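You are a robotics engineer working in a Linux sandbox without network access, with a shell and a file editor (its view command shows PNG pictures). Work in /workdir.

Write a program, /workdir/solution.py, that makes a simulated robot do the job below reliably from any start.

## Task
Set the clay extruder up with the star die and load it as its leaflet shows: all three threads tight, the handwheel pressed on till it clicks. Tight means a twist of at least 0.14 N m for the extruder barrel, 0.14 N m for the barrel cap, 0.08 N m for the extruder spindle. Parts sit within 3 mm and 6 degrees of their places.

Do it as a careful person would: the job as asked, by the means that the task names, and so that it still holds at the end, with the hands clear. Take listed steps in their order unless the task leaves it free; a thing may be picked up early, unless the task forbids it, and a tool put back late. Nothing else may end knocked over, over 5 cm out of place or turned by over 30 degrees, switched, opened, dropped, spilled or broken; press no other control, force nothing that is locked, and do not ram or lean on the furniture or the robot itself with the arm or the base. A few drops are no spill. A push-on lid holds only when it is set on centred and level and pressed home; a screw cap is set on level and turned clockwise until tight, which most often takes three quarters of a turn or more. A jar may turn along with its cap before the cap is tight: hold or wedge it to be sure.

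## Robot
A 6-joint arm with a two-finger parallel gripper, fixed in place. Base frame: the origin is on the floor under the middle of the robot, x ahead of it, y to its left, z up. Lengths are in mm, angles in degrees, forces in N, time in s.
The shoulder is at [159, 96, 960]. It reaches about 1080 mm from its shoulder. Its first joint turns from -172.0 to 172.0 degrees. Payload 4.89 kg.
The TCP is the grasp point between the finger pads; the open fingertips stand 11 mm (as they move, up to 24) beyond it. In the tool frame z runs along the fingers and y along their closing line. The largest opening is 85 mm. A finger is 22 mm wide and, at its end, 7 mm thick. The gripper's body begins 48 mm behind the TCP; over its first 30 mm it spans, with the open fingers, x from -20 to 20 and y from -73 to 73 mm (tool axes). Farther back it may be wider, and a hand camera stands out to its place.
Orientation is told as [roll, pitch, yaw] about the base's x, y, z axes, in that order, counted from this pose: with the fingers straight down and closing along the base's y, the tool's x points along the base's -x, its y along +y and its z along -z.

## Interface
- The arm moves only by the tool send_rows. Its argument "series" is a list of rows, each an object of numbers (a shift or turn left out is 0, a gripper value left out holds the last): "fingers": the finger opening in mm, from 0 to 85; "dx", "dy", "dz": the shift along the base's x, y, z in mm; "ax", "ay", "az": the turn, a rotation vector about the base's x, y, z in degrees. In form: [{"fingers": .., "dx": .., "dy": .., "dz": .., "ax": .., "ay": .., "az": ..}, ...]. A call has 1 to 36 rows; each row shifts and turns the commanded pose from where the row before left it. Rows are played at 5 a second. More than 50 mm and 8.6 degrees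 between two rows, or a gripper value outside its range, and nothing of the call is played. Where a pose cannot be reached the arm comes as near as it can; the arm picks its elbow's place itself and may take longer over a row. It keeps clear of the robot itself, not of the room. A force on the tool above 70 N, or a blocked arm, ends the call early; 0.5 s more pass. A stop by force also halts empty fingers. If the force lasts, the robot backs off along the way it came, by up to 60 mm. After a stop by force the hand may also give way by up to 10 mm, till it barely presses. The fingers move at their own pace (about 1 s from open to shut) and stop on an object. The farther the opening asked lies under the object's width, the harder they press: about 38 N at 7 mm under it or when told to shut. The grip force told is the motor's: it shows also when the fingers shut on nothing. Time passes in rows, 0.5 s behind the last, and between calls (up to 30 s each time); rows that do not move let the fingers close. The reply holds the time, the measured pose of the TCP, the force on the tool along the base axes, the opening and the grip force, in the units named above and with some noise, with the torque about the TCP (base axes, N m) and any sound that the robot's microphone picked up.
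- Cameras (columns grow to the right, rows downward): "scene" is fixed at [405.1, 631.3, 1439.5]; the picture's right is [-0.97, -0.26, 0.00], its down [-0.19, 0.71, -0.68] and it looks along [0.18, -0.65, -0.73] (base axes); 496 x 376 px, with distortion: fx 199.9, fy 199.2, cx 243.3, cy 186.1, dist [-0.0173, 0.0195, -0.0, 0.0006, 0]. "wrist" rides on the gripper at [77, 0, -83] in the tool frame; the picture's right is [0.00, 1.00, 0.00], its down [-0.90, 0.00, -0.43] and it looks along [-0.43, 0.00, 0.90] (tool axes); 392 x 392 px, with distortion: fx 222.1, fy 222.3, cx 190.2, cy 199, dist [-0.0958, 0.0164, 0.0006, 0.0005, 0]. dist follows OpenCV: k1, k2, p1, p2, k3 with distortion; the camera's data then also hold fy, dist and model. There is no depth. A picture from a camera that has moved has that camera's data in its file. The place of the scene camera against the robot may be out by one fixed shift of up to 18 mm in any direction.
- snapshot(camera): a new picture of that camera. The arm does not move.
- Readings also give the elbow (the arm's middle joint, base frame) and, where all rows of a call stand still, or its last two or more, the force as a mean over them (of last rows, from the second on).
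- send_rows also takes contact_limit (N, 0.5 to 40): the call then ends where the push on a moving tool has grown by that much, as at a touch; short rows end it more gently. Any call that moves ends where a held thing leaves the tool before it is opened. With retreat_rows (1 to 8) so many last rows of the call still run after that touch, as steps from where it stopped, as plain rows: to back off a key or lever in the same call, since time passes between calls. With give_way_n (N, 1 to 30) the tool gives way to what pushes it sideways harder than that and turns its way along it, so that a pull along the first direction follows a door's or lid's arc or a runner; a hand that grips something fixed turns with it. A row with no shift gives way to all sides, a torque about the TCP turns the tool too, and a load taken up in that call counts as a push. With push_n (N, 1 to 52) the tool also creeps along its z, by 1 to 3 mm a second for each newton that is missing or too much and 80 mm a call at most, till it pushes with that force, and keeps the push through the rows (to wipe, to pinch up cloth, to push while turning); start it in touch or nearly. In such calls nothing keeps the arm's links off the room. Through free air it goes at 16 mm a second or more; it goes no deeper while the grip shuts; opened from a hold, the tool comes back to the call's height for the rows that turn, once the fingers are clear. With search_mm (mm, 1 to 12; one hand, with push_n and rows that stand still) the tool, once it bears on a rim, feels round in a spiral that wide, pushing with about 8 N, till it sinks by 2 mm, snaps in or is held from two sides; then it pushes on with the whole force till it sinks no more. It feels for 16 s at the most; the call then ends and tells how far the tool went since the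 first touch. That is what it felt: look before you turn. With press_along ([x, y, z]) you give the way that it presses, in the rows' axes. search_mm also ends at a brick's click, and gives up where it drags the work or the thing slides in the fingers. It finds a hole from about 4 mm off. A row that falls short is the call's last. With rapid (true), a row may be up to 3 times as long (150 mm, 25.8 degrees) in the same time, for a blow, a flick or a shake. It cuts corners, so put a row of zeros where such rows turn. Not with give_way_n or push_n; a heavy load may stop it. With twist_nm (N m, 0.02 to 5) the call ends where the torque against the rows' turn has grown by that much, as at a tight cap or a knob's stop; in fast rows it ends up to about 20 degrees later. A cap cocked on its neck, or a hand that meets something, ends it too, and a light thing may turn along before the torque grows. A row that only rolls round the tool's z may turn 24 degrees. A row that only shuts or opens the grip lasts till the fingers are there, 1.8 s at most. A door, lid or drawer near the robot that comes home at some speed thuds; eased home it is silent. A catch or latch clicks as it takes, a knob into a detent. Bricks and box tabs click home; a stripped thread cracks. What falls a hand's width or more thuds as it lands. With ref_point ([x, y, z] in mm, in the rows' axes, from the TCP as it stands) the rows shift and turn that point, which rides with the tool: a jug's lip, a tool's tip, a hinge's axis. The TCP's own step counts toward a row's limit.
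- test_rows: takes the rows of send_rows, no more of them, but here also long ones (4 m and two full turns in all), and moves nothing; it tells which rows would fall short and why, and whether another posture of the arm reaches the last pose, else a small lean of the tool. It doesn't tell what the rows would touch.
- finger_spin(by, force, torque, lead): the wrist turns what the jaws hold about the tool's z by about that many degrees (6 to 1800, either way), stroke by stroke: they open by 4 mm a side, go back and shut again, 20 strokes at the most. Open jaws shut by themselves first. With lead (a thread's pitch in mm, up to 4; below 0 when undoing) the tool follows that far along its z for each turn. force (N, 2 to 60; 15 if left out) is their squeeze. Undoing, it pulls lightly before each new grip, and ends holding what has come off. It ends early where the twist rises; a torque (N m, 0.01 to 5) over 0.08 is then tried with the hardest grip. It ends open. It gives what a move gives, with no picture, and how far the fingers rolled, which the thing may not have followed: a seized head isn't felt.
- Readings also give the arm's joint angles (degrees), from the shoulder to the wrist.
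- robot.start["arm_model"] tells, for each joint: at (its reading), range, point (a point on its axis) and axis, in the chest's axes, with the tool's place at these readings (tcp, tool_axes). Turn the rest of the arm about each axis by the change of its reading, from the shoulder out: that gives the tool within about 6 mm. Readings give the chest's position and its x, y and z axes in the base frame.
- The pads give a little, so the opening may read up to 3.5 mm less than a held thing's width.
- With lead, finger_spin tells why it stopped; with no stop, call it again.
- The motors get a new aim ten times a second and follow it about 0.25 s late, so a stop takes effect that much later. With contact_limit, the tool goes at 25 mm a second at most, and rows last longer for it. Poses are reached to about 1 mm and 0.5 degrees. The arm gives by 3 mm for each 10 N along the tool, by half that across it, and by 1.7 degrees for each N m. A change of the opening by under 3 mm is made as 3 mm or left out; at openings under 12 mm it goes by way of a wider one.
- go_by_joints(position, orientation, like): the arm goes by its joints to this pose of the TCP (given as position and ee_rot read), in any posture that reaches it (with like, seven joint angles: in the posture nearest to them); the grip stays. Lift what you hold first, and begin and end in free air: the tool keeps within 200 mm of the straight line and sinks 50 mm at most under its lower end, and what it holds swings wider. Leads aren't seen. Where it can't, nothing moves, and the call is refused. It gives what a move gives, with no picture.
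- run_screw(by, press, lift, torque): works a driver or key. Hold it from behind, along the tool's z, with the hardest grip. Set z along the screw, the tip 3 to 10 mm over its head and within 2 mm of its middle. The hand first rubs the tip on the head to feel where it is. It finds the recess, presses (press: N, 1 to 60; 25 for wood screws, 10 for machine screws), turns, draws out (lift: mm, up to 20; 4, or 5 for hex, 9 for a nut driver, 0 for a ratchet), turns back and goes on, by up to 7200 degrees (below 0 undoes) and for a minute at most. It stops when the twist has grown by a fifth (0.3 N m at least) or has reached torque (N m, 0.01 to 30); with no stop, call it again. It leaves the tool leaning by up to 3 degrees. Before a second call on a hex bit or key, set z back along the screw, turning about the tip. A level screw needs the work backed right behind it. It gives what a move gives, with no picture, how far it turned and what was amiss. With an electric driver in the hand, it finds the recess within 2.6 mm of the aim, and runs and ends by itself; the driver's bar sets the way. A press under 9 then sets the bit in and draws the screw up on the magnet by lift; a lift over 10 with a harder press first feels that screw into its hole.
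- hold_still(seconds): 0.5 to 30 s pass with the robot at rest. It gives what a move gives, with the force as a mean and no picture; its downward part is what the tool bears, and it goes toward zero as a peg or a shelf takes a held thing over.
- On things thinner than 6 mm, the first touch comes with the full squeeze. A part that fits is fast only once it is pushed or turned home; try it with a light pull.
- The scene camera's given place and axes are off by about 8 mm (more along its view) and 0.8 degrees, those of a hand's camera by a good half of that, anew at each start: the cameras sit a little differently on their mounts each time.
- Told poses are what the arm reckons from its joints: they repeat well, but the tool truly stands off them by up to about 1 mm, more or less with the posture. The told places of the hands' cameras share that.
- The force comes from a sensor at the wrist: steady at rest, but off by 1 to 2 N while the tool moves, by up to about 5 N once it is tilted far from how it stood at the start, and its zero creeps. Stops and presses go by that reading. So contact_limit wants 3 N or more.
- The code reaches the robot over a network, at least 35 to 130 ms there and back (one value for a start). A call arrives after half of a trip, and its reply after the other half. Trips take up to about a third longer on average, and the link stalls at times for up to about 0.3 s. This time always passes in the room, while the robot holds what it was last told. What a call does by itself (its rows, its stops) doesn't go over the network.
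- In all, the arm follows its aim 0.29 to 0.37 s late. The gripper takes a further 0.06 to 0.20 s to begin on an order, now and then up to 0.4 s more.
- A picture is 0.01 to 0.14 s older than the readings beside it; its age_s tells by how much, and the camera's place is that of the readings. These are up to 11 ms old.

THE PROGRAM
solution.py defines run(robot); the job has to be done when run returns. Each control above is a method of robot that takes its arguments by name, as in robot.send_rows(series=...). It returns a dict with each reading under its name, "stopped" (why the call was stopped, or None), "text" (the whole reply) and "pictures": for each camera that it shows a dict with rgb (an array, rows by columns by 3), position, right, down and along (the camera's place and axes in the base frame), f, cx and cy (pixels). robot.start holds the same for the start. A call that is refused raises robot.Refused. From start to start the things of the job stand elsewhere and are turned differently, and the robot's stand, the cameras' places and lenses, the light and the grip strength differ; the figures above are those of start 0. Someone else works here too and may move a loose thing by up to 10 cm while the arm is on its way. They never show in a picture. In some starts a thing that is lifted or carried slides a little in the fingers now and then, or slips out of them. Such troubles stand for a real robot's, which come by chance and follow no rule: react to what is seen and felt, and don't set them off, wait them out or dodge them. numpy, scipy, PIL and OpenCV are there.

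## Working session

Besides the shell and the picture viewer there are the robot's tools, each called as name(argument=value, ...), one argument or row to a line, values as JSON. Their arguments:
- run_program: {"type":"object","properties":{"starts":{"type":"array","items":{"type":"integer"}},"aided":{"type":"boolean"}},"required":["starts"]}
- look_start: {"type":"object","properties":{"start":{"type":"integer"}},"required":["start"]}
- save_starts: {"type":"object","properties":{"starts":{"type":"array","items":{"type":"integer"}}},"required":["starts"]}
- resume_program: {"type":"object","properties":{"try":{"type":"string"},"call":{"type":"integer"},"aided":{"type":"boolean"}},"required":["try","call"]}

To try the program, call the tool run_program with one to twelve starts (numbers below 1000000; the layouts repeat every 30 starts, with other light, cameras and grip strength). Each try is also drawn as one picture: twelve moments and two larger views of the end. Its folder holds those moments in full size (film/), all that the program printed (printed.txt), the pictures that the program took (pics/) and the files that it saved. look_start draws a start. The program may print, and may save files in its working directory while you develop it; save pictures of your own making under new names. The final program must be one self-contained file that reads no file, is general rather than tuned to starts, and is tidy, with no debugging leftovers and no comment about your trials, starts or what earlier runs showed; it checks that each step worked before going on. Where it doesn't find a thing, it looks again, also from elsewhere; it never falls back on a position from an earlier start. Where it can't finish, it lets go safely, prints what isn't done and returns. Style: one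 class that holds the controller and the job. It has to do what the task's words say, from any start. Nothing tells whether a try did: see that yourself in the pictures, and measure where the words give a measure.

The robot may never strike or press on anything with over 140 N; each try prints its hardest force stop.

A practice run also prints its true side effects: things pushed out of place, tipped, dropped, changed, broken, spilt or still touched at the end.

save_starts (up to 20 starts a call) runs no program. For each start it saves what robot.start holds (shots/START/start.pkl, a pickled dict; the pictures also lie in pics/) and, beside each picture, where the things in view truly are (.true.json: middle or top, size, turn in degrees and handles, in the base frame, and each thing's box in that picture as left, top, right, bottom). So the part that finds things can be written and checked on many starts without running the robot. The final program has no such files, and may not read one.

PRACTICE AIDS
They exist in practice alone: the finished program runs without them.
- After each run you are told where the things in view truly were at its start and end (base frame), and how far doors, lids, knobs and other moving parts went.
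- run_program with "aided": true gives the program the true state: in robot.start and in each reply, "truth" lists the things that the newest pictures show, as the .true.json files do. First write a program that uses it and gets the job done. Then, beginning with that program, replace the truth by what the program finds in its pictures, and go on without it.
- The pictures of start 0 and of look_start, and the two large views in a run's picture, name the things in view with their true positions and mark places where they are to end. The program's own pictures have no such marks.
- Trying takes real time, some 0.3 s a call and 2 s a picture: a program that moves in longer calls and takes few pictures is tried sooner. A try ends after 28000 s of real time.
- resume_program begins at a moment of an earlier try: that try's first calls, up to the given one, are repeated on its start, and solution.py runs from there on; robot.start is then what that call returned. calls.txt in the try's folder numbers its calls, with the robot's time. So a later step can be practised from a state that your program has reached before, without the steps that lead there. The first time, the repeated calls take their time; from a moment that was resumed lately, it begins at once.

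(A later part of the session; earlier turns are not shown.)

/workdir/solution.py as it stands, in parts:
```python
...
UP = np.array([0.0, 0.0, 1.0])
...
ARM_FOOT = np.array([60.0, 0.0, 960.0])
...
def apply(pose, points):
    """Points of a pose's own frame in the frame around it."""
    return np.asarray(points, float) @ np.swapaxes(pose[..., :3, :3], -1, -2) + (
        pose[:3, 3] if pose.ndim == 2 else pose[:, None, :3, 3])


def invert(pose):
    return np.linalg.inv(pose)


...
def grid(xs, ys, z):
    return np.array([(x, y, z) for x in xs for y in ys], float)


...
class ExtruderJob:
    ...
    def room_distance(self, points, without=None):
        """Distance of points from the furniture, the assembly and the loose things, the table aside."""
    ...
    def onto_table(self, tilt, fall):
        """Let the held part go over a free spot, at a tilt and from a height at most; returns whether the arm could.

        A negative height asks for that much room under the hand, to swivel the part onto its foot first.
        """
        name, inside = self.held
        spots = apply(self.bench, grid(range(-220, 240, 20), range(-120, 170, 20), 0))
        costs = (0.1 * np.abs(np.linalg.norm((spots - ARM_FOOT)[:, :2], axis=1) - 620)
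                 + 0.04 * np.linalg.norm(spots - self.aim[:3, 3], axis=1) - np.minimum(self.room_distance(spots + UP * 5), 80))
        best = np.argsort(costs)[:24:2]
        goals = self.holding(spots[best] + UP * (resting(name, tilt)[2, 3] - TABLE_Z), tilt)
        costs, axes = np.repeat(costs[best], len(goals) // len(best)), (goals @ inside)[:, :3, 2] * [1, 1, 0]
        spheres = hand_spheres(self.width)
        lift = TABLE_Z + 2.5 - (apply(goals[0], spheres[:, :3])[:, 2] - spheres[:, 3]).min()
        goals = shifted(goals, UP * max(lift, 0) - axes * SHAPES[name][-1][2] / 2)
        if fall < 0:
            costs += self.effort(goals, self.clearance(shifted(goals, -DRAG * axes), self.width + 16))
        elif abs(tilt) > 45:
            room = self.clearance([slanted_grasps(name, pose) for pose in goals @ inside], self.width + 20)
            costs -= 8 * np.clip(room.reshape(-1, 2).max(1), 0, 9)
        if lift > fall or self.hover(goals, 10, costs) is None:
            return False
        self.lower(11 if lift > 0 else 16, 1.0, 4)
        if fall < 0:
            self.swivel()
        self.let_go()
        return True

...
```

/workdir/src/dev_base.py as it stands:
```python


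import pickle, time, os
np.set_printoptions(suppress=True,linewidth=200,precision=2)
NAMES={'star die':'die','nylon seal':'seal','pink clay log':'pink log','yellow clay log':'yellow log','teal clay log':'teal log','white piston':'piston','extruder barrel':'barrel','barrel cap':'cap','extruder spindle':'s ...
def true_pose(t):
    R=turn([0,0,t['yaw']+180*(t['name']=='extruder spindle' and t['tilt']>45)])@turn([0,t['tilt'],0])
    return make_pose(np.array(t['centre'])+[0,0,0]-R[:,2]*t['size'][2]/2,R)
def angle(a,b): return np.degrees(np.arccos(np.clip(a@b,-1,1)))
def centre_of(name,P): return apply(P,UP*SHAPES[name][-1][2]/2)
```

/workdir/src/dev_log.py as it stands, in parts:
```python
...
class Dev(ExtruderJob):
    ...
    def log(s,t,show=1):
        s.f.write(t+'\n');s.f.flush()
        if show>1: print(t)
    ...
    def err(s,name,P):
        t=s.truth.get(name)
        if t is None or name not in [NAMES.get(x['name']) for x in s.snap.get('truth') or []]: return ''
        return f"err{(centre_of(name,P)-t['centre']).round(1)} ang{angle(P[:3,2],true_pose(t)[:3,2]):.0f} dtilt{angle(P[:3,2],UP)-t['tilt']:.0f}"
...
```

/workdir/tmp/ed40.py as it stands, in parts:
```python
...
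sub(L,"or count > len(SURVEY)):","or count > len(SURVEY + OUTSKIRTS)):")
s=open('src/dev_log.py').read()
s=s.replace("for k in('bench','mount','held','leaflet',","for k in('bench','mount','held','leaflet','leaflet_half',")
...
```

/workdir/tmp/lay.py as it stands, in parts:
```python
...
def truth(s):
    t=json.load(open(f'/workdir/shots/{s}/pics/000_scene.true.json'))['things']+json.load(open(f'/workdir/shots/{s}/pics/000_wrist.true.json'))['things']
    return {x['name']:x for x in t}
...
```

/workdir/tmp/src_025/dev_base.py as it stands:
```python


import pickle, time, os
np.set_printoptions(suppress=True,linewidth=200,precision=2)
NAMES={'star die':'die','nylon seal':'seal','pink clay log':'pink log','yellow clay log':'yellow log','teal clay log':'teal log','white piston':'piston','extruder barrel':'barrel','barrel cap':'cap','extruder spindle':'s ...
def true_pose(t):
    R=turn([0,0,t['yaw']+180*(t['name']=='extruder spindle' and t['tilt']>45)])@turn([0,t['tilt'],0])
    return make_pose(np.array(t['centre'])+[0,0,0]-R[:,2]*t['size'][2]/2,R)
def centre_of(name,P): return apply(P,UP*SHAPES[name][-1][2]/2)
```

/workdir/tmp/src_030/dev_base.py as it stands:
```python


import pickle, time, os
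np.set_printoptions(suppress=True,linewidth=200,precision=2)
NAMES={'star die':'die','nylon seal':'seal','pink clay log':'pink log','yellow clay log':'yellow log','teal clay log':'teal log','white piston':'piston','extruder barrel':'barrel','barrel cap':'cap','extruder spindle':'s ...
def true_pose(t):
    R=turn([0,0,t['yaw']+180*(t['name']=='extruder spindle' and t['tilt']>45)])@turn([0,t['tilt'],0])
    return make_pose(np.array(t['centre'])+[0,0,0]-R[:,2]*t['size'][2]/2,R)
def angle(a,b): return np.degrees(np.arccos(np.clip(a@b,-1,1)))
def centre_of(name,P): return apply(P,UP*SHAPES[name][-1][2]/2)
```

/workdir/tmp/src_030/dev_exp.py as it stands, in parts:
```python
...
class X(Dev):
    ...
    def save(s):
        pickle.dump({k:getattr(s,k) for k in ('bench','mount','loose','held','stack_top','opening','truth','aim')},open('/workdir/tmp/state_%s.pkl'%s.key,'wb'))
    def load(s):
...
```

run_program(
  starts=[80,67,69,82,83,84,85,86,87,88,89],
  aided=true,
)

```text
start 80: the program ran to its end; ended at 1145 s after 387 calls; force stops 0; side effects: none; picture: runs/031_start80/film.png
truly, at the start (base frame, mm): star die middle [600.0, 182.0, 746.0], turned -148.0 degrees; nylon seal middle [931.0, 240.0, 744.0], turned -152.0 degrees; pink clay log middle [680.0, 304.0, 748.0], turned 106.0 degrees; yellow clay log middle [632.0, 100.0, 748.0], turned -17.0 degrees; teal clay log middle [792.0, 442.0, 748.0], turned 130.0 degrees; white piston middle [857.0, -79.0, 747.0], turned 9.0 degrees; extruder barrel middle [765.0, 93.0, 760.0], turned 147.0 degrees; barrel cap middle [933.0, 154.0, 750.0], turned -38.0 degrees; extruder spindle middle [675.0, 207.0, 753.0], turned -81.0 degrees; red handwheel middle [846.0, 20.0, 750.0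], turned 134.0 degrees; red lid middle [460.0, 321.0, 746.0], turned -45.0 degrees; purple lid middle [408.0, 373.0, 746.0], turned -45.0 degrees; green lid middle [511.0, 269.0, 746.0], turned -45.0 degrees; clay tub strip middle [461.0, 426.0, 755.0], turned -45.0 degrees; blue lid middle [356.0, 424.0, 746.0], turned -45.0 degrees; wooden tray middle [652.0, 482.0, 752.0], turned -45.0 degrees
truly, at the end (base frame, mm): nylon seal middle [804.0, 168.0, 807.0], turned -177.0 degrees; extruder barrel middle [804.0, 168.0, 835.0], turned 59.0 degrees; barrel cap middle [804.0, 168.0, 880.0], turned -3.0 degrees; extruder spindle middle [804.0, 168.0, 906.0], turned -161.0 degrees; red handwheel middle [804.0, 168.0, 939.0], turned 75.0 degrees; spindle block middle [917.0, 68.0, 758.0], turned -45.0 degrees; ribbon die middle [853.0, 309.0, 746.0], turned -45.0 degrees; hair die middle [769.0, 394.0, 746.0], turned -45.0 degrees; extruder leaflet middle [1074.0, 383.0, 873.0], turned -45.0 degrees; green lid middle [511.0, 269.0, 746.0], turned -45.0 degrees
Trouble: the teal log has been moved.
Trouble: the spindle slipped out of the fingers.
The extruder is set up and loaded.
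real 1300s calls 387

start 67: the program ran to its end; ended at 1286 s after 449 calls; force stops 0; side effects: none; picture: runs/031_start67/film.png
truly, at the start (base frame, mm): star die middle [870.0, 102.0, 746.0], turned -135.0 degrees; nylon seal middle [627.0, 164.0, 744.0], turned 1.0 degrees; pink clay log middle [674.0, 35.0, 748.0], turned -51.0 degrees; yellow clay log middle [782.0, -151.0, 748.0], turned 87.0 degrees; teal clay log middle [542.0, 116.0, 748.0], turned -104.0 degrees; white piston middle [622.0, 9.0, 747.0], turned -108.0 degrees; extruder barrel middle [971.0, 88.0, 760.0], turned -105.0 degrees; barrel cap middle [777.0, 123.0, 750.0], turned 7.0 degrees; extruder spindle middle [887.0, -73.0, 753.0], turned 101.0 degrees; red handwheel middle [727.0, -37.0, 750.0], turned -54.0 degrees
truly, at the end (base frame, mm): pink clay log middle [734.0, 97.0, 819.0], turned -2.0 degrees; yellow clay log middle [733.0, 97.0, 835.0], turned 134.0 degrees; teal clay log middle [733.0, 97.0, 851.0], turned -69.0 degrees; extruder barrel middle [733.0, 97.0, 835.0], turned 136.0 degrees; barrel cap middle [733.0, 97.0, 880.0], turned 160.0 degrees; extruder spindle middle [733.0, 97.0, 906.0], turned 89.0 degrees; red handwheel middle [733.0, 97.0, 939.0], turned -105.0 degrees; spindle block middle [846.0, -2.0, 758.0], turned -45.0 degrees; ribbon die middle [783.0, 239.0, 746.0], turned -45.0 degrees; hair die middle [698.0, 323.0, 746.0], turned -45.0 degrees; extruder leaflet middle [1001.0, 308.0, 873.0], turned -45.0 degrees; green lid middle [440.0, 199.0, 746.0], turned -45.0 degrees
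Trouble: the barrel slipped out of the fingers.
Trouble: the spindle slipped out of the fingers.
The extruder is set up and loaded.
real 1386s calls 449

start 69: the program ran to its end; ended at 1158 s after 394 calls; force stops 0; side effects: none; picture: runs/031_start69/film.png
truly, at the start (base frame, mm): star die middle [806.0, 279.0, 746.0], turned -138.0 degrees; nylon seal middle [828.0, -20.0, 744.0], turned 144.0 degrees; pink clay log middle [768.0, 23.0, 748.0], turned 65.0 degrees; yellow clay log middle [677.0, 149.0, 748.0], turned -21.0 degrees; teal clay log middle [691.0, -3.0, 748.0], turned -46.0 degrees; white piston middle [656.0, 99.0, 747.0], turned 91.0 degrees; extruder barrel middle [891.0, 116.0, 760.0], turned -3.0 degrees; barrel cap middle [905.0, -129.0, 750.0], turned 82.0 degrees; extruder spindle middle [1032.0, 51.0, 753.0], turned 55.0 degrees; red handwheel middle [930.0, 199.0, 750.0], turned -166.0 degrees; green lid middle [511.0, 199.0, 746.0], turned -45.0 degrees; red lid middle [460.0, 250.0, 746.0], turned -45.0 degrees; purple lid middle [408.0, 302.0, 746.0], turned -45.0 degrees; clay tub strip middle [461.0, 355.0, 755.0], turned -45.0 degrees
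truly, at the end (base frame, mm): nylon seal middle [804.0, 97.0, 807.0], turned 152.0 degrees; pink clay log middle [804.0, 97.0, 819.0], turned 85.0 degrees; yellow clay log middle [804.0, 97.0, 835.0], turned 6.0 degrees; teal clay log middle [804.0, 97.0, 851.0], turned -4.0 degrees; extruder barrel middle [804.0, 97.0, 835.0], turned -116.0 degrees; barrel cap middle [804.0, 97.0, 880.0], turned 132.0 degrees; extruder spindle middle [804.0, 97.0, 906.0], turned 121.0 degrees; red handwheel middle [804.0, 97.0, 939.0], turned 135.0 degrees; spindle block middle [917.0, -2.0, 758.0], turned -45.0 degrees; ribbon die middle [853.0, 239.0, 746.0], turned -45.0 degrees; hair die middle [768.0, 323.0, 746.0], turned -45.0 degrees; extruder leaflet middle [1049.0, 313.0, 873.0], turned -41.0 degrees; green lid middle [511.0, 199.0, 746.0], turned -45.0 degrees
Trouble: the seal slipped out of the fingers.
Trouble: the teal log slipped out of the fingers.
Trouble: the teal log does not sit right.
The extruder is set up and loaded.
real 1280s calls 394

start 82: the program ran to its end; ended at 1183 s after 417 calls; force stops 0; side effects: none; picture: runs/031_start82/film.png
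truly, at the start (base frame, mm): star die middle [564.0, 222.0, 746.0], turned 74.0 degrees; nylon seal middle [866.0, 254.0, 744.0], turned -159.0 degrees; pink clay log middle [560.0, 439.0, 748.0], turned -25.0 degrees; yellow clay log middle [532.0, 532.0, 748.0], turned -59.0 degrees; teal clay log middle [593.0, 326.0, 748.0], turned -170.0 degrees; white piston middle [504.0, 458.0, 747.0], turned -58.0 degrees; extruder barrel middle [692.0, 440.0, 760.0], turned -20.0 degrees; barrel cap middle [833.0, 540.0, 750.0], turned 8.0 degrees; extruder spindle middle [724.0, 569.0, 753.0], turned 73.0 degrees; red handwheel middle [743.0, 310.0, 750.0], turned -1.0 degrees; red lid middle [298.0, 252.0, 746.0], turned 0.0 degrees; clay tub strip middle [225.0, 327.0, 755.0], turned 0.0 degrees; green lid middle [371.0, 252.0, 746.0], turned 0.0 degrees; purple lid middle [225.0, 252.0, 746.0], turned 0.0 degrees; blue lid middle [152.0, 252.0, 746.0], turned 0.0 degrees; wooden tray middle [320.0, 502.0, 752.0], turned 0.0 degrees
truly, at the end (base frame, mm): nylon seal middle [650.0, 387.0, 807.0], turned -169.0 degrees; pink clay log middle [650.0, 387.0, 819.0], turned 13.0 degrees; yellow clay log middle [650.0, 387.0, 835.0], turned -48.0 degrees; teal clay log middle [650.0, 387.0, 851.0], turned -175.0 degrees; extruder barrel middle [650.0, 387.0, 835.0], turned -11.0 degrees; barrel cap middle [650.0, 387.0, 880.0], turned 42.0 degrees; extruder spindle middle [650.0, 387.0, 906.0], turned 99.0 degrees; red handwheel middle [650.0, 387.0, 939.0], turned -1.0 degrees; spindle block middle [800.0, 397.0, 758.0], turned 0.0 degrees; ribbon die middle [585.0, 522.0, 746.0], turned 0.0 degrees; hair die middle [465.0, 522.0, 746.0], turned 0.0 degrees;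 extruder leaflet middle [648.0, 730.0, 873.0], turned -1.0 degrees; green lid middle [371.0, 252.0, 746.0], turned 0.0 degrees
The extruder is set up and loaded.
real 1351s calls 417

start 83: the program ran to its end; ended at 1194 s after 398 calls; force stops 0; side effects: none; picture: runs/031_start83/film.png
truly, at the start (base frame, mm): star die middle [486.0, 81.0, 746.0], turned -106.0 degrees; nylon seal middle [741.0, -158.0, 744.0], turned 73.0 degrees; pink clay log middle [789.0, 175.0, 748.0], turned -80.0 degrees; yellow clay log middle [704.0, 306.0, 748.0], turned -144.0 degrees; teal clay log middle [694.0, 185.0, 748.0], turned 37.0 degrees; white piston middle [528.0, -7.0, 747.0], turned -37.0 degrees; extruder barrel middle [917.0, 60.0, 760.0], turned 14.0 degrees; barrel cap middle [806.0, 104.0, 750.0], turned -168.0 degrees; extruder spindle middle [642.0, -30.0, 753.0], turned 146.0 degrees; red handwheel middle [622.0, 211.0, 750.0], turned 29.0 degrees; spindle block middle [776.0, -2.0, 758.0], turned -45.0 degrees
truly, at the end (base frame, mm): nylon seal middle [663.0, 97.0, 807.0], turned 70.0 degrees; pink clay log middle [663.0, 97.0, 819.0], turned -44.0 degrees; yellow clay log middle [663.0, 97.0, 835.0], turned -112.0 degrees; teal clay log middle [662.0, 97.0, 851.0], turned 56.0 degrees; extruder barrel middle [663.0, 97.0, 835.0], turned -153.0 degrees; barrel cap middle [663.0, 97.0, 880.0], turned -138.0 degrees; extruder spindle middle [663.0, 97.0, 906.0], turned -140.0 degrees; red handwheel middle [663.0, 97.0, 939.0], turned 15.0 degrees; spindle block middle [776.0, -2.0, 758.0], turned -45.0 degrees; ribbon die middle [712.0, 239.0, 746.0], turned -45.0 degrees; hair die middle [627.0, 323.0, 746.0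], turned -45.0 degrees; extruder leaflet middle [930.0, 308.0, 873.0], turned -45.0 degrees; green lid middle [370.0, 199.0, 746.0], turned -45.0 degrees
 nudge seal
The extruder is set up and loaded.
real 1432s calls 398

start 84: the program ran to its end; ended at 1311 s after 457 calls; force stops 0; side effects: none; picture: runs/031_start84/film.png
truly, at the start (base frame, mm): star die middle [653.0, 152.0, 746.0], turned -59.0 degrees; nylon seal middle [1012.0, -5.0, 744.0], turned -141.0 degrees; pink clay log middle [931.0, -85.0, 748.0], turned -33.0 degrees; yellow clay log middle [793.0, 205.0, 748.0], turned 29.0 degrees; teal clay log middle [725.0, 197.0, 748.0], turned -89.0 degrees; white piston middle [1014.0, 108.0, 747.0], turned 133.0 degrees; extruder barrel middle [746.0, 48.0, 760.0], turned -32.0 degrees; barrel cap middle [1080.0, 42.0, 750.0], turned 100.0 degrees; extruder spindle middle [871.0, 25.0, 753.0], turned -149.0 degrees; red handwheel middle [913.0, 120.0, 750.0], turned 54.0 degrees
truly, at the end (base frame, mm): nylon seal middle [804.0, 97.0, 807.0], turned -159.0 degrees; pink clay log middle [804.0, 97.0, 819.0], turned 21.0 degrees; yellow clay log middle [803.0, 98.0, 835.0], turned 49.0 degrees; teal clay log middle [805.0, 98.0, 851.0], turned -75.0 degrees; extruder barrel middle [804.0, 97.0, 835.0], turned -135.0 degrees; barrel cap middle [804.0, 97.0, 880.0], turned 110.0 degrees; extruder spindle middle [804.0, 97.0, 906.0], turned -126.0 degrees; red handwheel middle [804.0, 97.0, 939.0], turned 75.0 degrees; spindle block middle [917.0, -2.0, 758.0], turned -45.0 degrees; ribbon die middle [853.0, 239.0, 746.0], turned -45.0 degrees; hair die middle [768.0, 323.0, 746.0], turned -45.0 degrees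; extruder leaflet middle [1060.0, 295.0, 873.0], turned -39.0 degrees; green lid middle [511.0, 199.0, 746.0], turned -45.0 degrees
The extruder is set up and loaded.
real 1432s calls 457

start 85: the program ran to its end; ended at 1094 s after 369 calls; force stops 0; side effects: none; picture: runs/031_start85/film.png
truly, at the start (base frame, mm): star die middle [777.0, 89.0, 746.0], turned -69.0 degrees; nylon seal middle [700.0, 165.0, 744.0], turned -97.0 degrees; pink clay log middle [485.0, 96.0, 748.0], turned -55.0 degrees; yellow clay log middle [604.0, 143.0, 748.0], turned -40.0 degrees; teal clay log middle [750.0, 289.0, 748.0], turned 103.0 degrees; white piston middle [578.0, -46.0, 747.0], turned -63.0 degrees; extruder barrel middle [917.0, 18.0, 760.0], turned -121.0 degrees; barrel cap middle [519.0, 39.0, 750.0], turned -156.0 degrees; extruder spindle middle [661.0, -73.0, 753.0], turned 119.0 degrees; red handwheel middle [629.0, 36.0, 750.0], turned -174.0 degrees; green lid middle [405.0, 163.0, 746.0], turned -45.0 degrees; hair die middle [663.0, 288.0, 746.0], turned -45.0 degrees; red lid middle [354.0, 215.0, 746.0], turned -45.0 degrees; wooden tray middle [546.0, 376.0, 752.0], turned -45.0 degrees; clay tub strip middle [355.0, 320.0, 755.0], turned -45.0 degrees; ribbon die middle [747.0, 203.0, 746.0], turned -45.0 degrees
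truly, at the end (base frame, mm): extruder barrel middle [698.0, 62.0, 835.0], turned 94.0 degrees; barrel cap middle [698.0, 62.0, 880.0], turned -107.0 degrees; extruder spindle middle [698.0, 62.0, 906.0], turned -130.0 degrees; red handwheel middle [698.0, 62.0, 939.0], turned -105.0 degrees; spindle block middle [811.0, -37.0, 758.0], turned -45.0 degrees; ribbon die middle [747.0, 203.0, 746.0], turned -45.0 degrees; hair die middle [663.0, 288.0, 746.0], turned -45.0 degrees; extruder leaflet middle [944.0, 294.0, 873.0], turned -43.0 degrees; green lid middle [405.0, 163.0, 746.0], turned -45.0 degrees
The extruder is set up and loaded.
real 1453s calls 369

start 86: the program ran to its end; ended at 1088 s after 380 calls; force stops 0; side effects: none; picture: runs/031_start86/film.png
truly, at the start (base frame, mm): star die middle [638.0, 208.0, 746.0], turned -125.0 degrees; nylon seal middle [961.0, -72.0, 744.0], turned -143.0 degrees; pink clay log middle [681.0, 30.0, 748.0], turned 1.0 degrees; yellow clay log middle [789.0, -193.0, 748.0], turned -116.0 degrees; teal clay log middle [704.0, -37.0, 748.0], turned 22.0 degrees; white piston middle [730.0, -130.0, 747.0], turned -20.0 degrees; extruder barrel middle [916.0, 49.0, 760.0], turned -50.0 degrees; barrel cap middle [763.0, -52.0, 750.0], turned 130.0 degrees; extruder spindle middle [607.0, 27.0, 753.0], turned -22.0 degrees; red handwheel middle [940.0, 139.0, 750.0], turned -161.0 degrees; clay tub strip middle [426.0, 320.0, 755.0], turned -45.0 degrees; red lid middle [424.0, 215.0, 746.0], turned -45.0 degrees; purple lid middle [373.0, 267.0, 746.0], turned -45.0 degrees; green lid middle [476.0, 163.0, 746.0], turned -45.0 degrees; blue lid middle [321.0, 318.0, 746.0],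 turned -45.0 degrees; wooden tray middle [617.0, 376.0, 752.0], turned -45.0 degrees
truly, at the end (base frame, mm): nylon seal middle [769.0, 62.0, 807.0], turned -153.0 degrees; pink clay log middle [769.0, 62.0, 819.0], turned 46.0 degrees; yellow clay log middle [768.0, 61.0, 835.0], turned -71.0 degrees; teal clay log middle [768.0, 62.0, 851.0], turned 71.0 degrees; extruder barrel middle [769.0, 62.0, 835.0], turned -105.0 degrees; barrel cap middle [769.0, 62.0, 880.0], turned -164.0 degrees; extruder spindle middle [769.0, 62.0, 906.0], turned 116.0 degrees; red handwheel middle [769.0, 62.0, 939.0], turned -164.0 degrees; spindle block middle [882.0, -37.0, 758.0], turned -45.0 degrees; ribbon die middle [818.0, 203.0, 746.0], turned -45.0 degrees; hair die middle [733.0, 288.0, 746.0], turned -45.0 degrees; extruder leaflet middle [1036.0, 273.0, 873.0], turned -45.0 degrees; green lid middle [476.0, 163.0, 746.0], turned -45.0 degrees
The extruder is set up and loaded.
real 1360s calls 380

start 87: the program ran to its end; ended at 1286 s after 420 calls; force stops 0; side effects: press barrel on the floor; picture: runs/031_start87/film.png
truly, at the start (base frame, mm): star die middle [663.0, 147.0, 746.0], turned -82.0 degrees; nylon seal middle [906.0, -39.0, 744.0], turned -74.0 degrees; pink clay log middle [497.0, 58.0, 748.0], turned 42.0 degrees; yellow clay log middle [829.0, 17.0, 748.0], turned -159.0 degrees; teal clay log middle [829.0, 135.0, 748.0], turned 133.0 degrees; white piston middle [789.0, -167.0, 747.0], turned 175.0 degrees; extruder barrel middle [956.0, -90.0, 760.0], turned 69.0 degrees; barrel cap middle [583.0, 67.0, 750.0], turned 86.0 degrees; extruder spindle middle [702.0, -165.0, 753.0], turned -66.0 degrees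; red handwheel middle [801.0, 71.0, 750.0], turned 44.0 degrees; green lid middle [440.0, 128.0, 746.0], turned -45.0 degrees; red lid middle [389.0, 180.0, 746.0], turned -45.0 degrees; purple lid middle [337.0, 231.0, 746.0], turned -45.0 degrees; clay tub strip middle [390.0, 284.0, 755.0], turned -45.0 degrees; blue lid middle [286.0, 283.0, 746.0], turned -45.0 degrees
truly, at the end (base frame, mm): star die middle [734.0, 26.0, 799.0], turned -158.0 degrees; nylon seal middle [734.0, 26.0, 807.0], turned 166.0 degrees; pink clay log middle [497.0, 58.0, 748.0], turned 42.0 degrees; yellow clay log middle [829.0, 17.0, 748.0], turned -159.0 degrees; teal clay log middle [829.0, 135.0, 748.0], turned 133.0 degrees; white piston middle [789.0, -167.0, 747.0], turned 175.0 degrees; barrel cap middle [583.0, 67.0, 750.0], turned 86.0 degrees; extruder spindle middle [702.0, -165.0, 753.0], turned -66.0 degrees; red handwheel middle [801.0, 71.0, 750.0], turned 44.0 degrees; extruder leaflet middle [986.0, 221.0, 873.0], turned -45.0 degrees; spindle block middle [846.0, -72.0, 758.0], turned -45.0 degrees; ribbon die middle [783.0, 168.0, 746.0], turned -45.0 degrees; hair die middle [698.0, 253.0, 746.0], turned -45.0 degrees
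Trouble: the barrel slipped out of the fingers.
Trouble: the barrel is nowhere to be seen.
Trouble: the barrel is nowhere to be seen.
Trouble: the barrel is nowhere to be seen.
Trouble: the barrel is nowhere to be seen.
Trouble: the barrel is nowhere to be seen.
Trouble: the barrel is nowhere to be seen.
Trouble: the barrel is nowhere to be seen.
Not done: fitting the barrel, the pink log, the yellow log, the teal log, the piston, the cap, the spindle, the handwheel.
real 1509s calls 420

start 88: the program ran to its end; ended at 1262 s after 437 calls; force stops 0; side effects: none; picture: runs/031_start88/film.png
truly, at the start (base frame, mm): star die middle [735.0, 141.0, 746.0], turned -13.0 degrees; nylon seal middle [854.0, -59.0, 744.0], turned -36.0 degrees; pink clay log middle [448.0, 162.0, 748.0], turned -60.0 degrees; yellow clay log middle [733.0, 64.0, 748.0], turned -145.0 degrees; teal clay log middle [585.0, 219.0, 748.0], turned 9.0 degrees; white piston middle [636.0, -45.0, 747.0], turned 42.0 degrees; extruder barrel middle [537.0, -81.0, 760.0], turned -15.0 degrees; barrel cap middle [690.0, 101.0, 750.0], turned -136.0 degrees; extruder spindle middle [674.0, -17.0, 753.0], turned 127.0 degrees; red handwheel middle [542.0, 50.0, 750.0], turned 79.0 degrees; ribbon die middle [677.0, 203.0, 746.0], turned -45.0 degrees; hair die middle [592.0, 288.0, 746.0], turned -45.0 degrees; spindle block middle [740.0, -37.0, 758.0], turned -45.0 degrees; extruder leaflet middle [895.0, 268.0, 873.0], turned -42.0 degrees; green lid middle [334.0, 163.0, 746.0], turned -45.0 degrees; wooden tray middle [475.0, 376.0, 752.0], turned -45.0 degrees
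truly, at the end (base frame, mm): nylon seal middle [628.0, 62.0, 807.0], turned -64.0 degrees; pink clay log middle [628.0, 62.0, 819.0], turned -42.0 degrees; yellow clay log middle [627.0, 62.0, 835.0], turned -87.0 degrees; teal clay log middle [627.0, 62.0, 851.0], turned 29.0 degrees; extruder barrel middle [627.0, 62.0, 835.0], turned -160.0 degrees; barrel cap middle [627.0, 62.0, 880.0], turned -175.0 degrees; extruder spindle middle [627.0, 62.0, 906.0], turned -154.0 degrees; red handwheel middle [627.0, 62.0, 939.0], turned 16.0 degrees; spindle block middle [741.0, -37.0, 758.0], turned -45.0 degrees; ribbon die middle [677.0, 203.0, 746.0], turned -45.0 degrees; hair die middle [592.0, 288.0, 746.0], turned -45.0 degrees; extruder leaflet middle [895.0, 268.0, 873.0], turned -42.0 degrees; green lid middle [334.0, 163.0, 746.0], turned -45.0 degrees
Trouble: the pink log has been moved.
The extruder is set up and loaded.
real 1535s calls 437

start 89: the program ran to its end; ended at 1116 s after 370 calls; force stops 0; side effects: none; picture: runs/031_start89/film.png
truly, at the start (base frame, mm): star die middle [694.0, 219.0, 746.0], turned 126.0 degrees; nylon seal middle [664.0, -173.0, 744.0], turned 16.0 degrees; pink clay log middle [459.0, 12.0, 748.0], turned 119.0 degrees; yellow clay log middle [492.0, 75.0, 748.0], turned -55.0 degrees; teal clay log middle [714.0, 78.0, 748.0], turned 91.0 degrees; white piston middle [648.0, 163.0, 747.0], turned 123.0 degrees; extruder barrel middle [613.0, -60.0, 760.0], turned 172.0 degrees; barrel cap middle [889.0, 14.0, 750.0], turned 146.0 degrees; extruder spindle middle [799.0, -171.0, 753.0], turned 4.0 degrees; red handwheel middle [861.0, -109.0, 750.0], turned -29.0 degrees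; spindle block middle [776.0, -73.0, 758.0], turned -45.0 degrees
truly, at the end (base frame, mm): nylon seal middle [663.0, 26.0, 807.0], turned 16.0 degrees; yellow clay log middle [662.0, 26.0, 835.0], turned -15.0 degrees; extruder barrel middle [663.0, 26.0, 835.0], turned -89.0 degrees; barrel cap middle [663.0, 26.0, 880.0], turned -173.0 degrees; extruder spindle middle [663.0, 26.0, 906.0], turned 69.0 degrees; red handwheel middle [663.0, 26.0, 939.0], turned 15.0 degrees; spindle block middle [776.0, -72.0, 758.0], turned -45.0 degrees; ribbon die middle [712.0, 168.0, 746.0], turned -45.0 degrees; hair die middle [627.0, 253.0, 746.0], turned -45.0 degrees; extruder leaflet middle [927.0, 217.0, 873.0], turned -46.0 degrees; green lid middle [370.0, 128.0, 746.0], turned -45.0 degrees
Trouble: the barrel has been moved.
solution.py:1461: RuntimeWarning: invalid value encountered in arccos
  s.tag='locate '+name;P=super().locate(name);s.log(f' located {name} at {apply(invert(s.bench),centre_of(name,P)).round()} {s.err(name,P)} tilt {np.degrees(np.arccos(P[2,2])):.0f} score {s.scores[name]:.2f}');s.tag='pick '+name;return P
The extruder is set up and loaded.
real 1248s calls 370
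```

```bash
cd /workdir; python tmp/st.py 031 | cut -c1-260; grep -n -A48 "== fit_next barrel" runs/031_start87/log.txt | cut -c1-200 | head -80
```

```text
031_start67 21  located barrel at [175. 164.  21.] err[ 2.3 -1.   0.9] ang4 dtilt-0 tilt 96 score 0.53
031_start67 29 !! #105 barrel the barrel slipped out of the fingers
031_start67 71 !! #307 spindle the spindle slipped out of the fingers
031_start69 18 !! #62 seal the seal slipped out of the fingers
031_start69 50 !! #206 teal log the teal log slipped out of the fingers
031_start69 50 !! #223 teal log the teal log does not sit right
031_start80 24  hover barrel err[1.7 0.  0. ] ang4 dtilt-4
031_start80 35  hover pink log err[0.  0.4 1.8] ang0 dtilt0
031_start80 43 !! #181 teal log the teal log has been moved
031_start80 65 !! #293 spindle the spindle slipped out of the fingers
031_start86 35  hover pink log err[0.1 0.8 2.7] ang0 dtilt0
031_start87 36 !! #129 barrel the barrel slipped out of the fingers
031_start88 40 !! #159 pink log the pink log has been moved
031_start89 22 !! #78 barrel the barrel has been moved
feel 56.0 11 [-0.9 -0.4  0.2] | w die28 11 [27.2 27.7 28.1] | foot die 11 [52.6 52.9 53.2] | feel 65.7 11 [-0.2 -0.1  0.1] | w seal28 14 [27.5 27.8 28.1] | foot seal 11 [62.4 62.7 63.1] | feel 72 11 [-0.3 -0.1  0.1] | w barrel31 25 [30.  30.8 31.7] | foot barr
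94:== fit_next barrel #75 t174 real 236
95-   #76 t180 {'n': 23} p[180.5 135.4 128.1] F[0.1, -0.6, 0.7] Tz0.01 w11.5 
96-  view 21 #77 locate barrel
97- located barrel at [238.  78.  21.] err[-0.3  0.7  0.9] ang91 dtilt-0 tilt 96 score 0.60
98-   #78 t190 {'n': 26} p[253.5  84.7  72.9] F[0.6, -0.8, 1.7] Tz0.05 w11.5 
99-   #79 t192 {'n': 1, 'fingers': 51.0} p[253.4  84.6  72.9] F[0.6, -0.5, 1.7] Tz0.04 w50.8 
100-  view 22 #80 pick barrel
101-   #81 t196 {'n': 5} p[253.3  84.6  50. ] F[0.3, -0.2, 1.4] Tz0.04 w50.8 
102-   #82 t199 {'contact_limit': 6, 'n': 11} p[253.4  84.6  28.4] F[1.0, -0.5, 1.8] Tz0.04 w50.8 
103-   #83 t201 {'n': 1, 'fingers': 21.0} p[253.4  84.6  28.6] F[1.0, -0.6, 1.6] Tz0.04 w30.4 
104- grip barrel (31, 60, 43) lean 111 in [ 60.66  -0.   -12.95] w 30.4
105-   #84 t204 {'contact_limit': 15, 'n': 10} p[253.6  84.7  73.4] F[0.7, -0.3, 0.0] Tz0.01 w30.4 
106-  view 23 #85 lifted barrel
107- lifted barrel err[-1.   1.   0.7] ang91 dtilt-0
108-   #86 t211 {'n': 28} p[ 17.1 -99.5  53.9] F[1.3, -0.3, 0.9] Tz0.0 w30.4 
109-   #87 t212 {'n': 4} p[ 17.3 -99.4  38.6] F[0.5, -0.7, 0.6] Tz0.05 w30.4 
110-  view 24 #88 hover barrel
111- hover barrel err[-0.7  1.   0.8] ang90 dtilt0
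112-   #89 t215 {'contact_limit': 4, 'n': 18} p[ 17.8 -99.4  29.2] F[1.2, -0.2, 1.3] Tz0.0 w30.4 stopped in row 12: the force on the tool changed by as much as was asked; the commanded pose now lies o
113-   #90 t217 {'n': 1, 'fingers': 44.4} p[ 17.8 -99.4  29.2] F[0.7, -0.1, 1.8] Tz0.02 w44.3 
114-   #91 t219 {'n': 8} p[ 17.2 -99.8  88.2] F[0.4, -0.5, 0.7] Tz0.02 w44.3 
115-   #92 t222 {'n': 11} p[ 71.2 -61.7 120. ] F[0.6, -0.6, 0.9] Tz0.01 w44.3 
116-  view 25 #93 locate barrel
117-   #94 t232 {'n': 29} p[ -22.2 -122.9  132.1] F[0.3, -0.7, 0.1] Tz-0.1 w44.3 
118-  view 26 #95 locate barrel
119-   #96 t237 {'n': 22} p[  26.6 -110.8  132.1] F[1.3, 0.3, 1.8] Tz-0.06 w44.3 
120-  view 27 #97 locate barrel
121-   #98 t243 {'n': 25} p[ -5.6 -66.2 131.5] F[0.5, -0.4, -0.7] Tz0.03 w44.3 
122-  view 28 #99 locate barrel
123- located barrel at [  1. -99.  21.] err[-0.4 -0.1  0.9] ang91 dtilt-0 tilt 96 score 0.60
124-   #100 t262 {'n': 26} p[ 16.1 -98.9  74. ] F[0.2, -0.3, -0.8] Tz-0.08 w44.3 
125-   #101 t263 {'n': 1, 'fingers': 51.0} p[ 16.1 -98.9  74. ] F[-0.2, 0.0, -0.8] Tz-0.09 w51.1 
126-  view 29 #102 pick barrel
127-   #103 t267 {'n': 5} p[ 16.2 -98.8  51.1] F[-0.4, 0.3, -1.2] Tz-0.08 w51.1 
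128-   #104 t270 {'contact_limit': 6, 'n': 11} p[ 16.5 -98.6  29.3] F[-0.2, -0.2, -0.9] Tz-0.12 w51.1 
129-   #105 t271 {'n': 1, 'fingers': 21.0} p[ 16.6 -98.5  29.3] F[0.0, -0.1, -0.8] Tz-0.12 w30.1 
130- grip barrel (31, 60, 43) lean 50 in [39.29 -0.   45.69] w 30.1
131-   #106 t274 {'contact_limit': 15, 'n': 10} p[ 16.1 -98.8  73.8] F[-0.5, 0.3, -3.3] Tz-0.13 w30.1 
132-  view 30 #107 lifted barrel
133- lifted barrel err[-0.7  0.2  0.4] ang91 dtilt-0
134-   #108 t280 {'n': 24} p[ -10.3 -122.6   84.9] F[1.9, 1.3, 2.2] Tz-0.16 w30.1 
135-   #109 t281 {'n': 4} p[ -10.3 -122.6   69.8] F[2.2, 1.4, 2.4] Tz-0.19 w30.1 
136-   #110 t283 {'n': 3} p[  -9.7 -122.1   70. ] F[1.6, 1.4, 1.9] Tz-0.16 w30.1 
137-  view 31 #111 hover barrel
138- hover barrel err[-1.3  0.9 -0.5] ang1 dtilt-1
139-   #112 t286 {'contact_limit': 4, 'n': 18} p[  -9.4 -121.9   59. ] F[2.0, 1.2, 3.5] Tz-0.15 w30.1 stopped in row 14: the force on the tool changed by as much as was asked; the commanded pose now l
140-   #113 t288 {'n': 1, 'fingers': 44.1} p[  -9.4 -121.9   59. ] F[2.0, 1.3, 2.9] Tz-0.16 w44.3 
141-   #114 t290 {'n': 10} p[  -9.4 -122.6  129.1] F[1.9, 1.3, 2.1] Tz-0.19 w44.3 
142-   #115 t294 {'n': 14} p[  81.3 -102.4  120.2] F[0.9, -0.7, 1.2] Tz0.01 w44.3 
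--
161:== fit_next barrel #130 t338 real 463
162-   #131 t340 {'n': 8} p[  62.8 -108.4  186.7] F[-0.3, -0.4, -0.5] Tz-0.07 w21.1 
163-  view 37 #132 locate barrel
164-  notice: no barrel
165-   #133 t345 {'n': 8} p[-52.  -83.1 186.6] F[0.3, -1.2, -0.6] Tz-0.09 w21.1 
166-  view 38 #134 locate barrel
167-  notice: no barrel
168-   #135 t352 {'n': 21} p[ 171.  -172.9  186.3] F[0.8, -0.5, -0.2] Tz0.04 w21.1 
169-  view 39 #136 locate barrel
170-  notice: no barrel
171-   #137 t360 {'n': 12} p[161.2  57.3 186.1] F[0.5, -0.9, -0.2] Tz0.04 w21.1 
172-  view 40 #138 locate barrel
173-  notice: no barrel
174-   #139 t366 {'n': 16} p[-46.6 114.3 186.3] F[0.8, -1.0, -0.6] Tz-0.05 w21.1 
175-  view 41 #140 locate barrel
176-  notice: no barrel
177-   #141 t375 {'n': 30} p[-287.5  327.5  194.6] F[0.2, -1.2, 0.5] Tz-0.04 w21.1 
178-  view 42 #142 locate barrel
179-  notice: no barrel
180-   #143 t381 {'n': 20} p[-238.4  -89.   186.3] F[0.3, -1.3, 0.1] Tz-0.07 w21.1 
181-  view 43 #144 locate barrel
182-  notice: no barrel
183-   #145 t389 {'n': 24} p[207.7 139.7 185.9] F[0.2, -0.2, 1.0] Tz0.04 w21.1 
184-  view 44 #146 locate barrel
185-  notice: no barrel
186-   #147 t396 {'n': 21} p[-145.1 -129.8   96.6] F[0.3, -1.0, -0.2] Tz-0.05 w21.1 
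187-  view 45 #148 locate barrel
188-  notice: no barrel
189-   #149 t400 {'n': 9} p[-142.8   20.    96.3] F[-0.4, -1.4, -0.3] Tz-0.11 w21.1 
190-  view 46 #150 locate barrel
```

```bash
cd /workdir; sed -n 142,161p runs/031_start87/log.txt | cut -c1-260; cat > tmp/slips.py <<'E'
import glob,re,sys
for pat in sys.argv[1:]:
  for f in sorted(glob.glob(f'/workdir/runs/{pat}*/log.txt')):
    L=open(f).read().split('\n')
    for i,l in enumerate(L):
        if l.startswith('!!') and 'slipped' in l:
            k=i
            while not L[k].startswith(' grip'): k-=1
            ps=[(m.group(1),m.group(2),m.group(3),m.group(4)) for x in L[k-1:i] for m in [re.search(r"#\d+ t(\d+) (.*?\}) p\[(.*?)\].* w([\d.]+)",x)] if m]
            loc=next((x for x in L[i:] if x.startswith(' located')),'')
            row=re.search(r'stopped in row \d+',L[i-1])
            print(f.split('/')[-2],L[k][6:45],'|',' > '.join(f"t{p[0]} {[round(float(a)) for a in p[2].split()]}" for p in ps),ps[-1][1],row and row.group(0),'|',re.sub(r' err.*dtilt\S+','',loc)[8:70])
E
python tmp/slips.py 028 030 031
```

```text
   #115 t294 {'n': 14} p[  81.3 -102.4  120.2] F[0.9, -0.7, 1.2] Tz0.01 w44.3 
  view 32 #116 locate barrel
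   #117 t299 {'n': 8} p[ 94.8 -71.2  89.5] F[0.2, -1.2, -0.2] Tz-0.08 w44.3 
  view 33 #118 locate barrel
   #119 t303 {'n': 16} p[  30.5 -131.8  153.1] F[1.4, 0.0, 1.8] Tz-0.05 w44.3 
  view 34 #120 locate barrel
   #121 t309 {'n': 27} p[ -1.5 -87.7 153.3] F[-0.3, -0.1, -0.5] Tz-0.03 w44.3 
  view 35 #122 locate barrel
 located barrel at [   1. -120.   45.] err[-0.5  0.2  0. ] ang0 dtilt0 tilt 0 score 0.51
   #123 t324 {'n': 19} p[   0.8 -119.4  127.2] F[0.5, -0.6, 1.2] Tz0.01 w44.3 
   #124 t326 {'n': 1, 'fingers': 51.0} p[   0.8 -119.4  127.3] F[0.5, -0.4, 1.0] Tz0.01 w51.1 
  view 36 #125 pick barrel
   #126 t328 {'n': 5} p[   0.9 -119.2  104.1] F[0.5, -1.1, 1.1] Tz0.0 w51.1 
   #127 t331 {'contact_limit': 6, 'n': 11} p[   1.6 -119.    83.2] F[0.5, -0.3, 1.4] Tz0.01 w51.1 
   #128 t333 {'n': 1, 'fingers': 21.0} p[   1.6 -118.9   83.3] F[0.1, -0.7, 1.2] Tz0.01 w31.3 
 grip barrel (31, 75, 58) lean 0 in [ 1.07 -0.   83.3 ] w 31.3
   #129 t335 {'contact_limit': 15, 'n': 10} p[   1.1 -119.4  127.8] F[0.5, -0.6, -0.1] Tz-0.01 w21.1 stopped in row 10: the held thing left the tool; the commanded pose is now the measured one
!! #129 barrel the barrel slipped out of the fingers
   #130 t338 {'n': 8} p[   0.9 -119.4  178.2] F[0.7, -0.9, -0.2] Tz-0.02 w21.1 heard: thud, thud
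== fit_next barrel #130 t338 real 463
028_start62 pink log (21.2, 13, 9) lean 0 in [-0.2  | t426 [-111, -54, 33] > t429 [-111, -54, 79] > t432 [0, 0, 196] {'n': 16} stopped in row 14 |  pink log at [ -78. -178.    8.] tilt 0 score 0.60
028_start64 piston (22, 11, 7.5) lean 30 in [11.64  | t614 [257, 22, 30] > t617 [238, 11, 69] > t618 [222, -5, 101] {'n': 16} stopped in row 4 |  piston at [245. -15.   7.] tilt 0 score 0.60
028_start67 cap (41, 10, 4) lean -45 in [-13.83  -0 | t628 [10, 57, 27] > t630 [2, 87, 58] > t634 [-156, 27, 66] {'n': 16} stopped in row 14 |  cap at [-123.   10.   10.]  tilt 180 score 0.60
028_start70 spindle (26, 46.5, 40) lean -0 in [-0.3 | t760 [150, 9, 68] > t762 [150, 9, 110] {'contact_limit': 15, 'n': 10} stopped in row 8 |  spindle at [150.   9.  35.] tilt 0 score 0.60
028_start71 die (28, 7, 3) lean -0 in [ 0.71 -0.    | t99 [-1, -133, 28] > t102 [-1, -133, 72] > t104 [3, -28, 104] {'n': 13} stopped in row 8 |  die at [  9. -73.   6.] tilt 0 score 0.60
030_start69 spindle (26, 46.5, 40) lean -44 in [-25 | t743 [197, 108, 28] > t745 [198, 108, 66] {'contact_limit': 15, 'n': 10} stopped in row 7 |  spindle at [245. 177.  13.] tilt 90 score 0.60
030_start69 spindle (7.6, 20, 3) lean 60 in [11.55  | t811 [233, 179, 32] > t814 [220, 153, 66] > t816 [220, 153, 165] {'n': 36} stopped in row 6 | 
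030_start72 barrel (31, 86, 70) lean 66 in [72.53 - | t252 [89, 41, 36] > t254 [100, 50, 78] {'contact_limit': 15, 'n': 10} stopped in row 9 |  barrel at [107. 119.  21.] tilt 96 score 0.60
030_start72 spindle (7.6, 20, 3) lean 90 in [19.54  | t898 [70, -73, 27] > t902 [70, -74, 72] > t904 [98, -88, 64] {'n': 16} stopped in row 7 |  spindle at [116. -86.  13.] tilt 90 score 0.60
030_start79 seal (28, 6, 2.5) lean -0 in [ 0.17 -0. | t155 [186, 87, 27] > t158 [186, 87, 72] > t160 [151, 73, 88] {'n': 16} stopped in row 5 |  seal at [176.  84.   4.] tilt 0 score 0.60
030_start79 barrel (31, 60, 43) lean 50 in [39.77   | t265 [-176, -109, 29] > t267 [-146, -117, 61] {'contact_limit': 15, 'n': 10} stopped in row 9 |  barrel at [-155. -117.   21.] tilt 96 score 0.60
030_start79 spindle (26, 46.5, 40) lean 45 in [26.4 | t1056 [40, -114, 28] > t1058 [39, -114, 59] {'contact_limit': 15, 'n': 10} stopped in row 6 |  spindle at [   6. -147.   11.] tilt 77 score 0.56
030_start79 handwheel (48, 15, 10) lean -0 in [ 0.6 | t1401 [-137, 56, 32] > t1404 [-137, 56, 76] > t1407 [-138, 56, 214] {'n': 19} stopped in row 8 |  handwheel at [-208.   31.   10.] tilt 0 score 0.60
030_start80 teal log (21.2, 13, 9) lean -0 in [-0.2 | t505 [-202, 185, 35] > t508 [-202, 185, 79] > t510 [-191, 178, 153] {'n': 20} stopped in row 6 | 
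031_start67 barrel (31, 75, 58) lean -0 in [-0.41 - | t256 [-160, 20, 82] > t259 [-160, 20, 126] {'contact_limit': 15, 'n': 10} stopped in row 10 |  barrel at [-163.   21.   45.] tilt 0 score 0.45
031_start67 spindle (26, 46.5, 40) lean 105 in [48. | t840 [242, -18, 29] > t843 [232, -12, 72] {'contact_limit': 15, 'n': 10} stopped in row 10 |  spindle at [216.  12.  13.] tilt 90 score 0.48
031_start69 seal (28, 6, 2.5) lean 0 in [ 0.12 -0.  | t146 [99, -66, 27] > t147 [99, -65, 52] {'contact_limit': 15, 'n': 10} stopped in row 5 |  seal at [ 99. -64.   4.] tilt 0 score 0.60
031_start69 teal log (21.2, 13, 9) lean 0 in [ 0.62 | t543 [-8, -151, 33] > t546 [-8, -151, 78] > t550 [0, 0, 194] > t551 [1, 0, 179] {'n': 4} stopped in row 4 |  piston at [-106. -104.    7.] tilt 0 score 0.60
031_start80 spindle (26, 46.5, 40) lean 0 in [ 0.79 | t809 [150, 10, 67] > t811 [150, 10, 108] {'contact_limit': 15, 'n': 10} stopped in row 8 |  spindle at [151.  10.  34.] tilt 0 score 0.60
031_start87 barrel (31, 75, 58) lean 0 in [ 1.07 -0 | t333 [2, -119, 83] > t335 [1, -119, 128] {'contact_limit': 15, 'n': 10} stopped in row 10 | 
```

```bash
cd /workdir; cat > tmp/ed41.py <<'E'
import sys;sys.path.insert(0,'/workdir/tmp');from sub import *
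sub(Ha,'''        spots = apply(self.bench, grid(range(-220, 240, 20), range(-120, 170, 20), 0))
        costs = (0.1 * np.abs(np.linalg.norm((spots - ARM_FOOT)[:, :2], axis=1) - 620)
                 + 0.04 * np.linalg.norm(spots - self.aim[:3, 3], axis=1) - np.minimum(self.room_distance(spots + UP * 5), 80))
''','''        spots = grid(range(-220, 240, 20), range(-120, 170, 20), 0)
        spots, near_edge = apply(self.bench, spots), np.maximum(-spots[:, 1], 0)
        costs = 0.1 * np.abs(np.linalg.norm((spots - ARM_FOOT)[:, :2], axis=1) - 620) + 0.3 * near_edge
        costs += 0.04 * np.linalg.norm(spots - self.aim[:3, 3], axis=1) - np.minimum(self.room_distance(spots + UP * 5), 80)
''')
s=open('src/dev_log.py').read()
s=s.replace("np.arccos(P[2,2])","np.arccos(np.clip(P[2,2],-1,1))")
open('src/dev_log.py','w').write(s)
E
python tmp/ed41.py; cat > src/dev_drop.py <<'E'

class Drop(Dev):
    fuse=None;dropped=()
    def grip(s,name,pose,grip):
        super().grip(name,pose,grip)
        rng=np.random.default_rng(int(abs(pose[0,3]*1000)));s.fuse=None;s.asked=max(grip[0]-(3 if 'log' in name else 10),0)
        if name not in s.dropped and rng.random()<(0.45 if name in('barrel','spindle') else 0.8): s.fuse=int(rng.integers(5,34))
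    def send(s,rows,**o):
        if s.held and s.fuse is not None and 'push_n' not in o:
            if len(rows)>s.fuse:
                rows=[dict(r) for r in rows[:s.fuse+3]];rows[s.fuse]['fingers']=s.width+12;s.fuse=None;s.dropped+=(s.held[0],)
                s.state=s.robot.send_rows(series=rows,**o);s.robot.hold_still(seconds=0.5);s.aim=s.tool;s.log(f' forced drop {s.held[0]}')
                return super().send([{'fingers':float(s.asked)}]) or 'caught again'
            s.fuse-=len(rows)
        return super().send(rows,**o)
    def locate(s,name):
        try: return super().locate(name)
        except RuntimeError as e:
            if 'nowhere' in str(e) and s.retries>=2: raise KeyError(f'lost {name} last truth {apply(invert(s.bench),s.truth[name]["centre"]).round()}')
            raise
def run(robot):
    j=Drop(robot)
    try: j.run()
    except KeyError as e: j.log(str(e),2)
    except Exception: j.log(traceback.format_exc(),2)
    print(f'real {time.time()-j.t0:.0f}s calls {j.robot.n}')
E
./build.sh dev_base.py dev_log.py dev_drop.py; python -c "import ast;ast.parse(open('solution.py').read())"; cat tmp/st.py
```

```text
import sys,glob,re,collections,numpy as np
np.set_printoptions(suppress=True,linewidth=200,precision=1)
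F=collections.defaultdict(list)
for f in sorted(sum((glob.glob(f'/workdir/runs/{p}*/log.txt') for p in sys.argv[1:]),[])):
    r=f.split('/')[-2];L=open(f).read().split('\n');view=0;step=''
    for i,l in enumerate(L):
        if l.startswith('  view'): view=l.split()[1]
        if l.startswith('== '): step=l[3:].split('#')[0].replace('fit_next','').strip(" (',)")
        m=re.match(r' (lifted|hover|located) (.*?) (at .*)?err\[(.*)\] ang(\d+)',l)
        if m:
            e=np.array(m[4].split(),float);lying=m[2] in('barrel','spindle')
            if np.abs(e).max()>1.6 or int(m[5])>2 and not lying: print(r,view,l)
        m=re.match(r' feel (\S+) (\S+)',l)
        if m: F['feel '+m[1]].append(float(m[2]))
        m=re.match(r' set in (.*) foot (\S+)',l)
        if m: F['foot '+m[1]].append(float(m[2]))
        m=re.match(r' in_barrel (.*) (\S+)',l)
        if m: F['in '+m[1]].append(float(m[2]))
        m=re.match(r' grip (.*) \((.*?),.* w (\S+)',l)
        if m: F['w '+m[1]+m[2]].append(float(m[3]))
        if 'search_mm' in l: print(r,step,'search',l.split('stopped')[-1][:150])
        if l.startswith('!!') and 'nowhere' not in l: print(r,view,l)
        if l.startswith(' wrench'): F['wrench '+step].append(l.split()[1]=='True')
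for k,v in F.items(): print(k,len(v),np.array([np.min(v),np.mean(v),np.max(v)],float),end=' | ')
```

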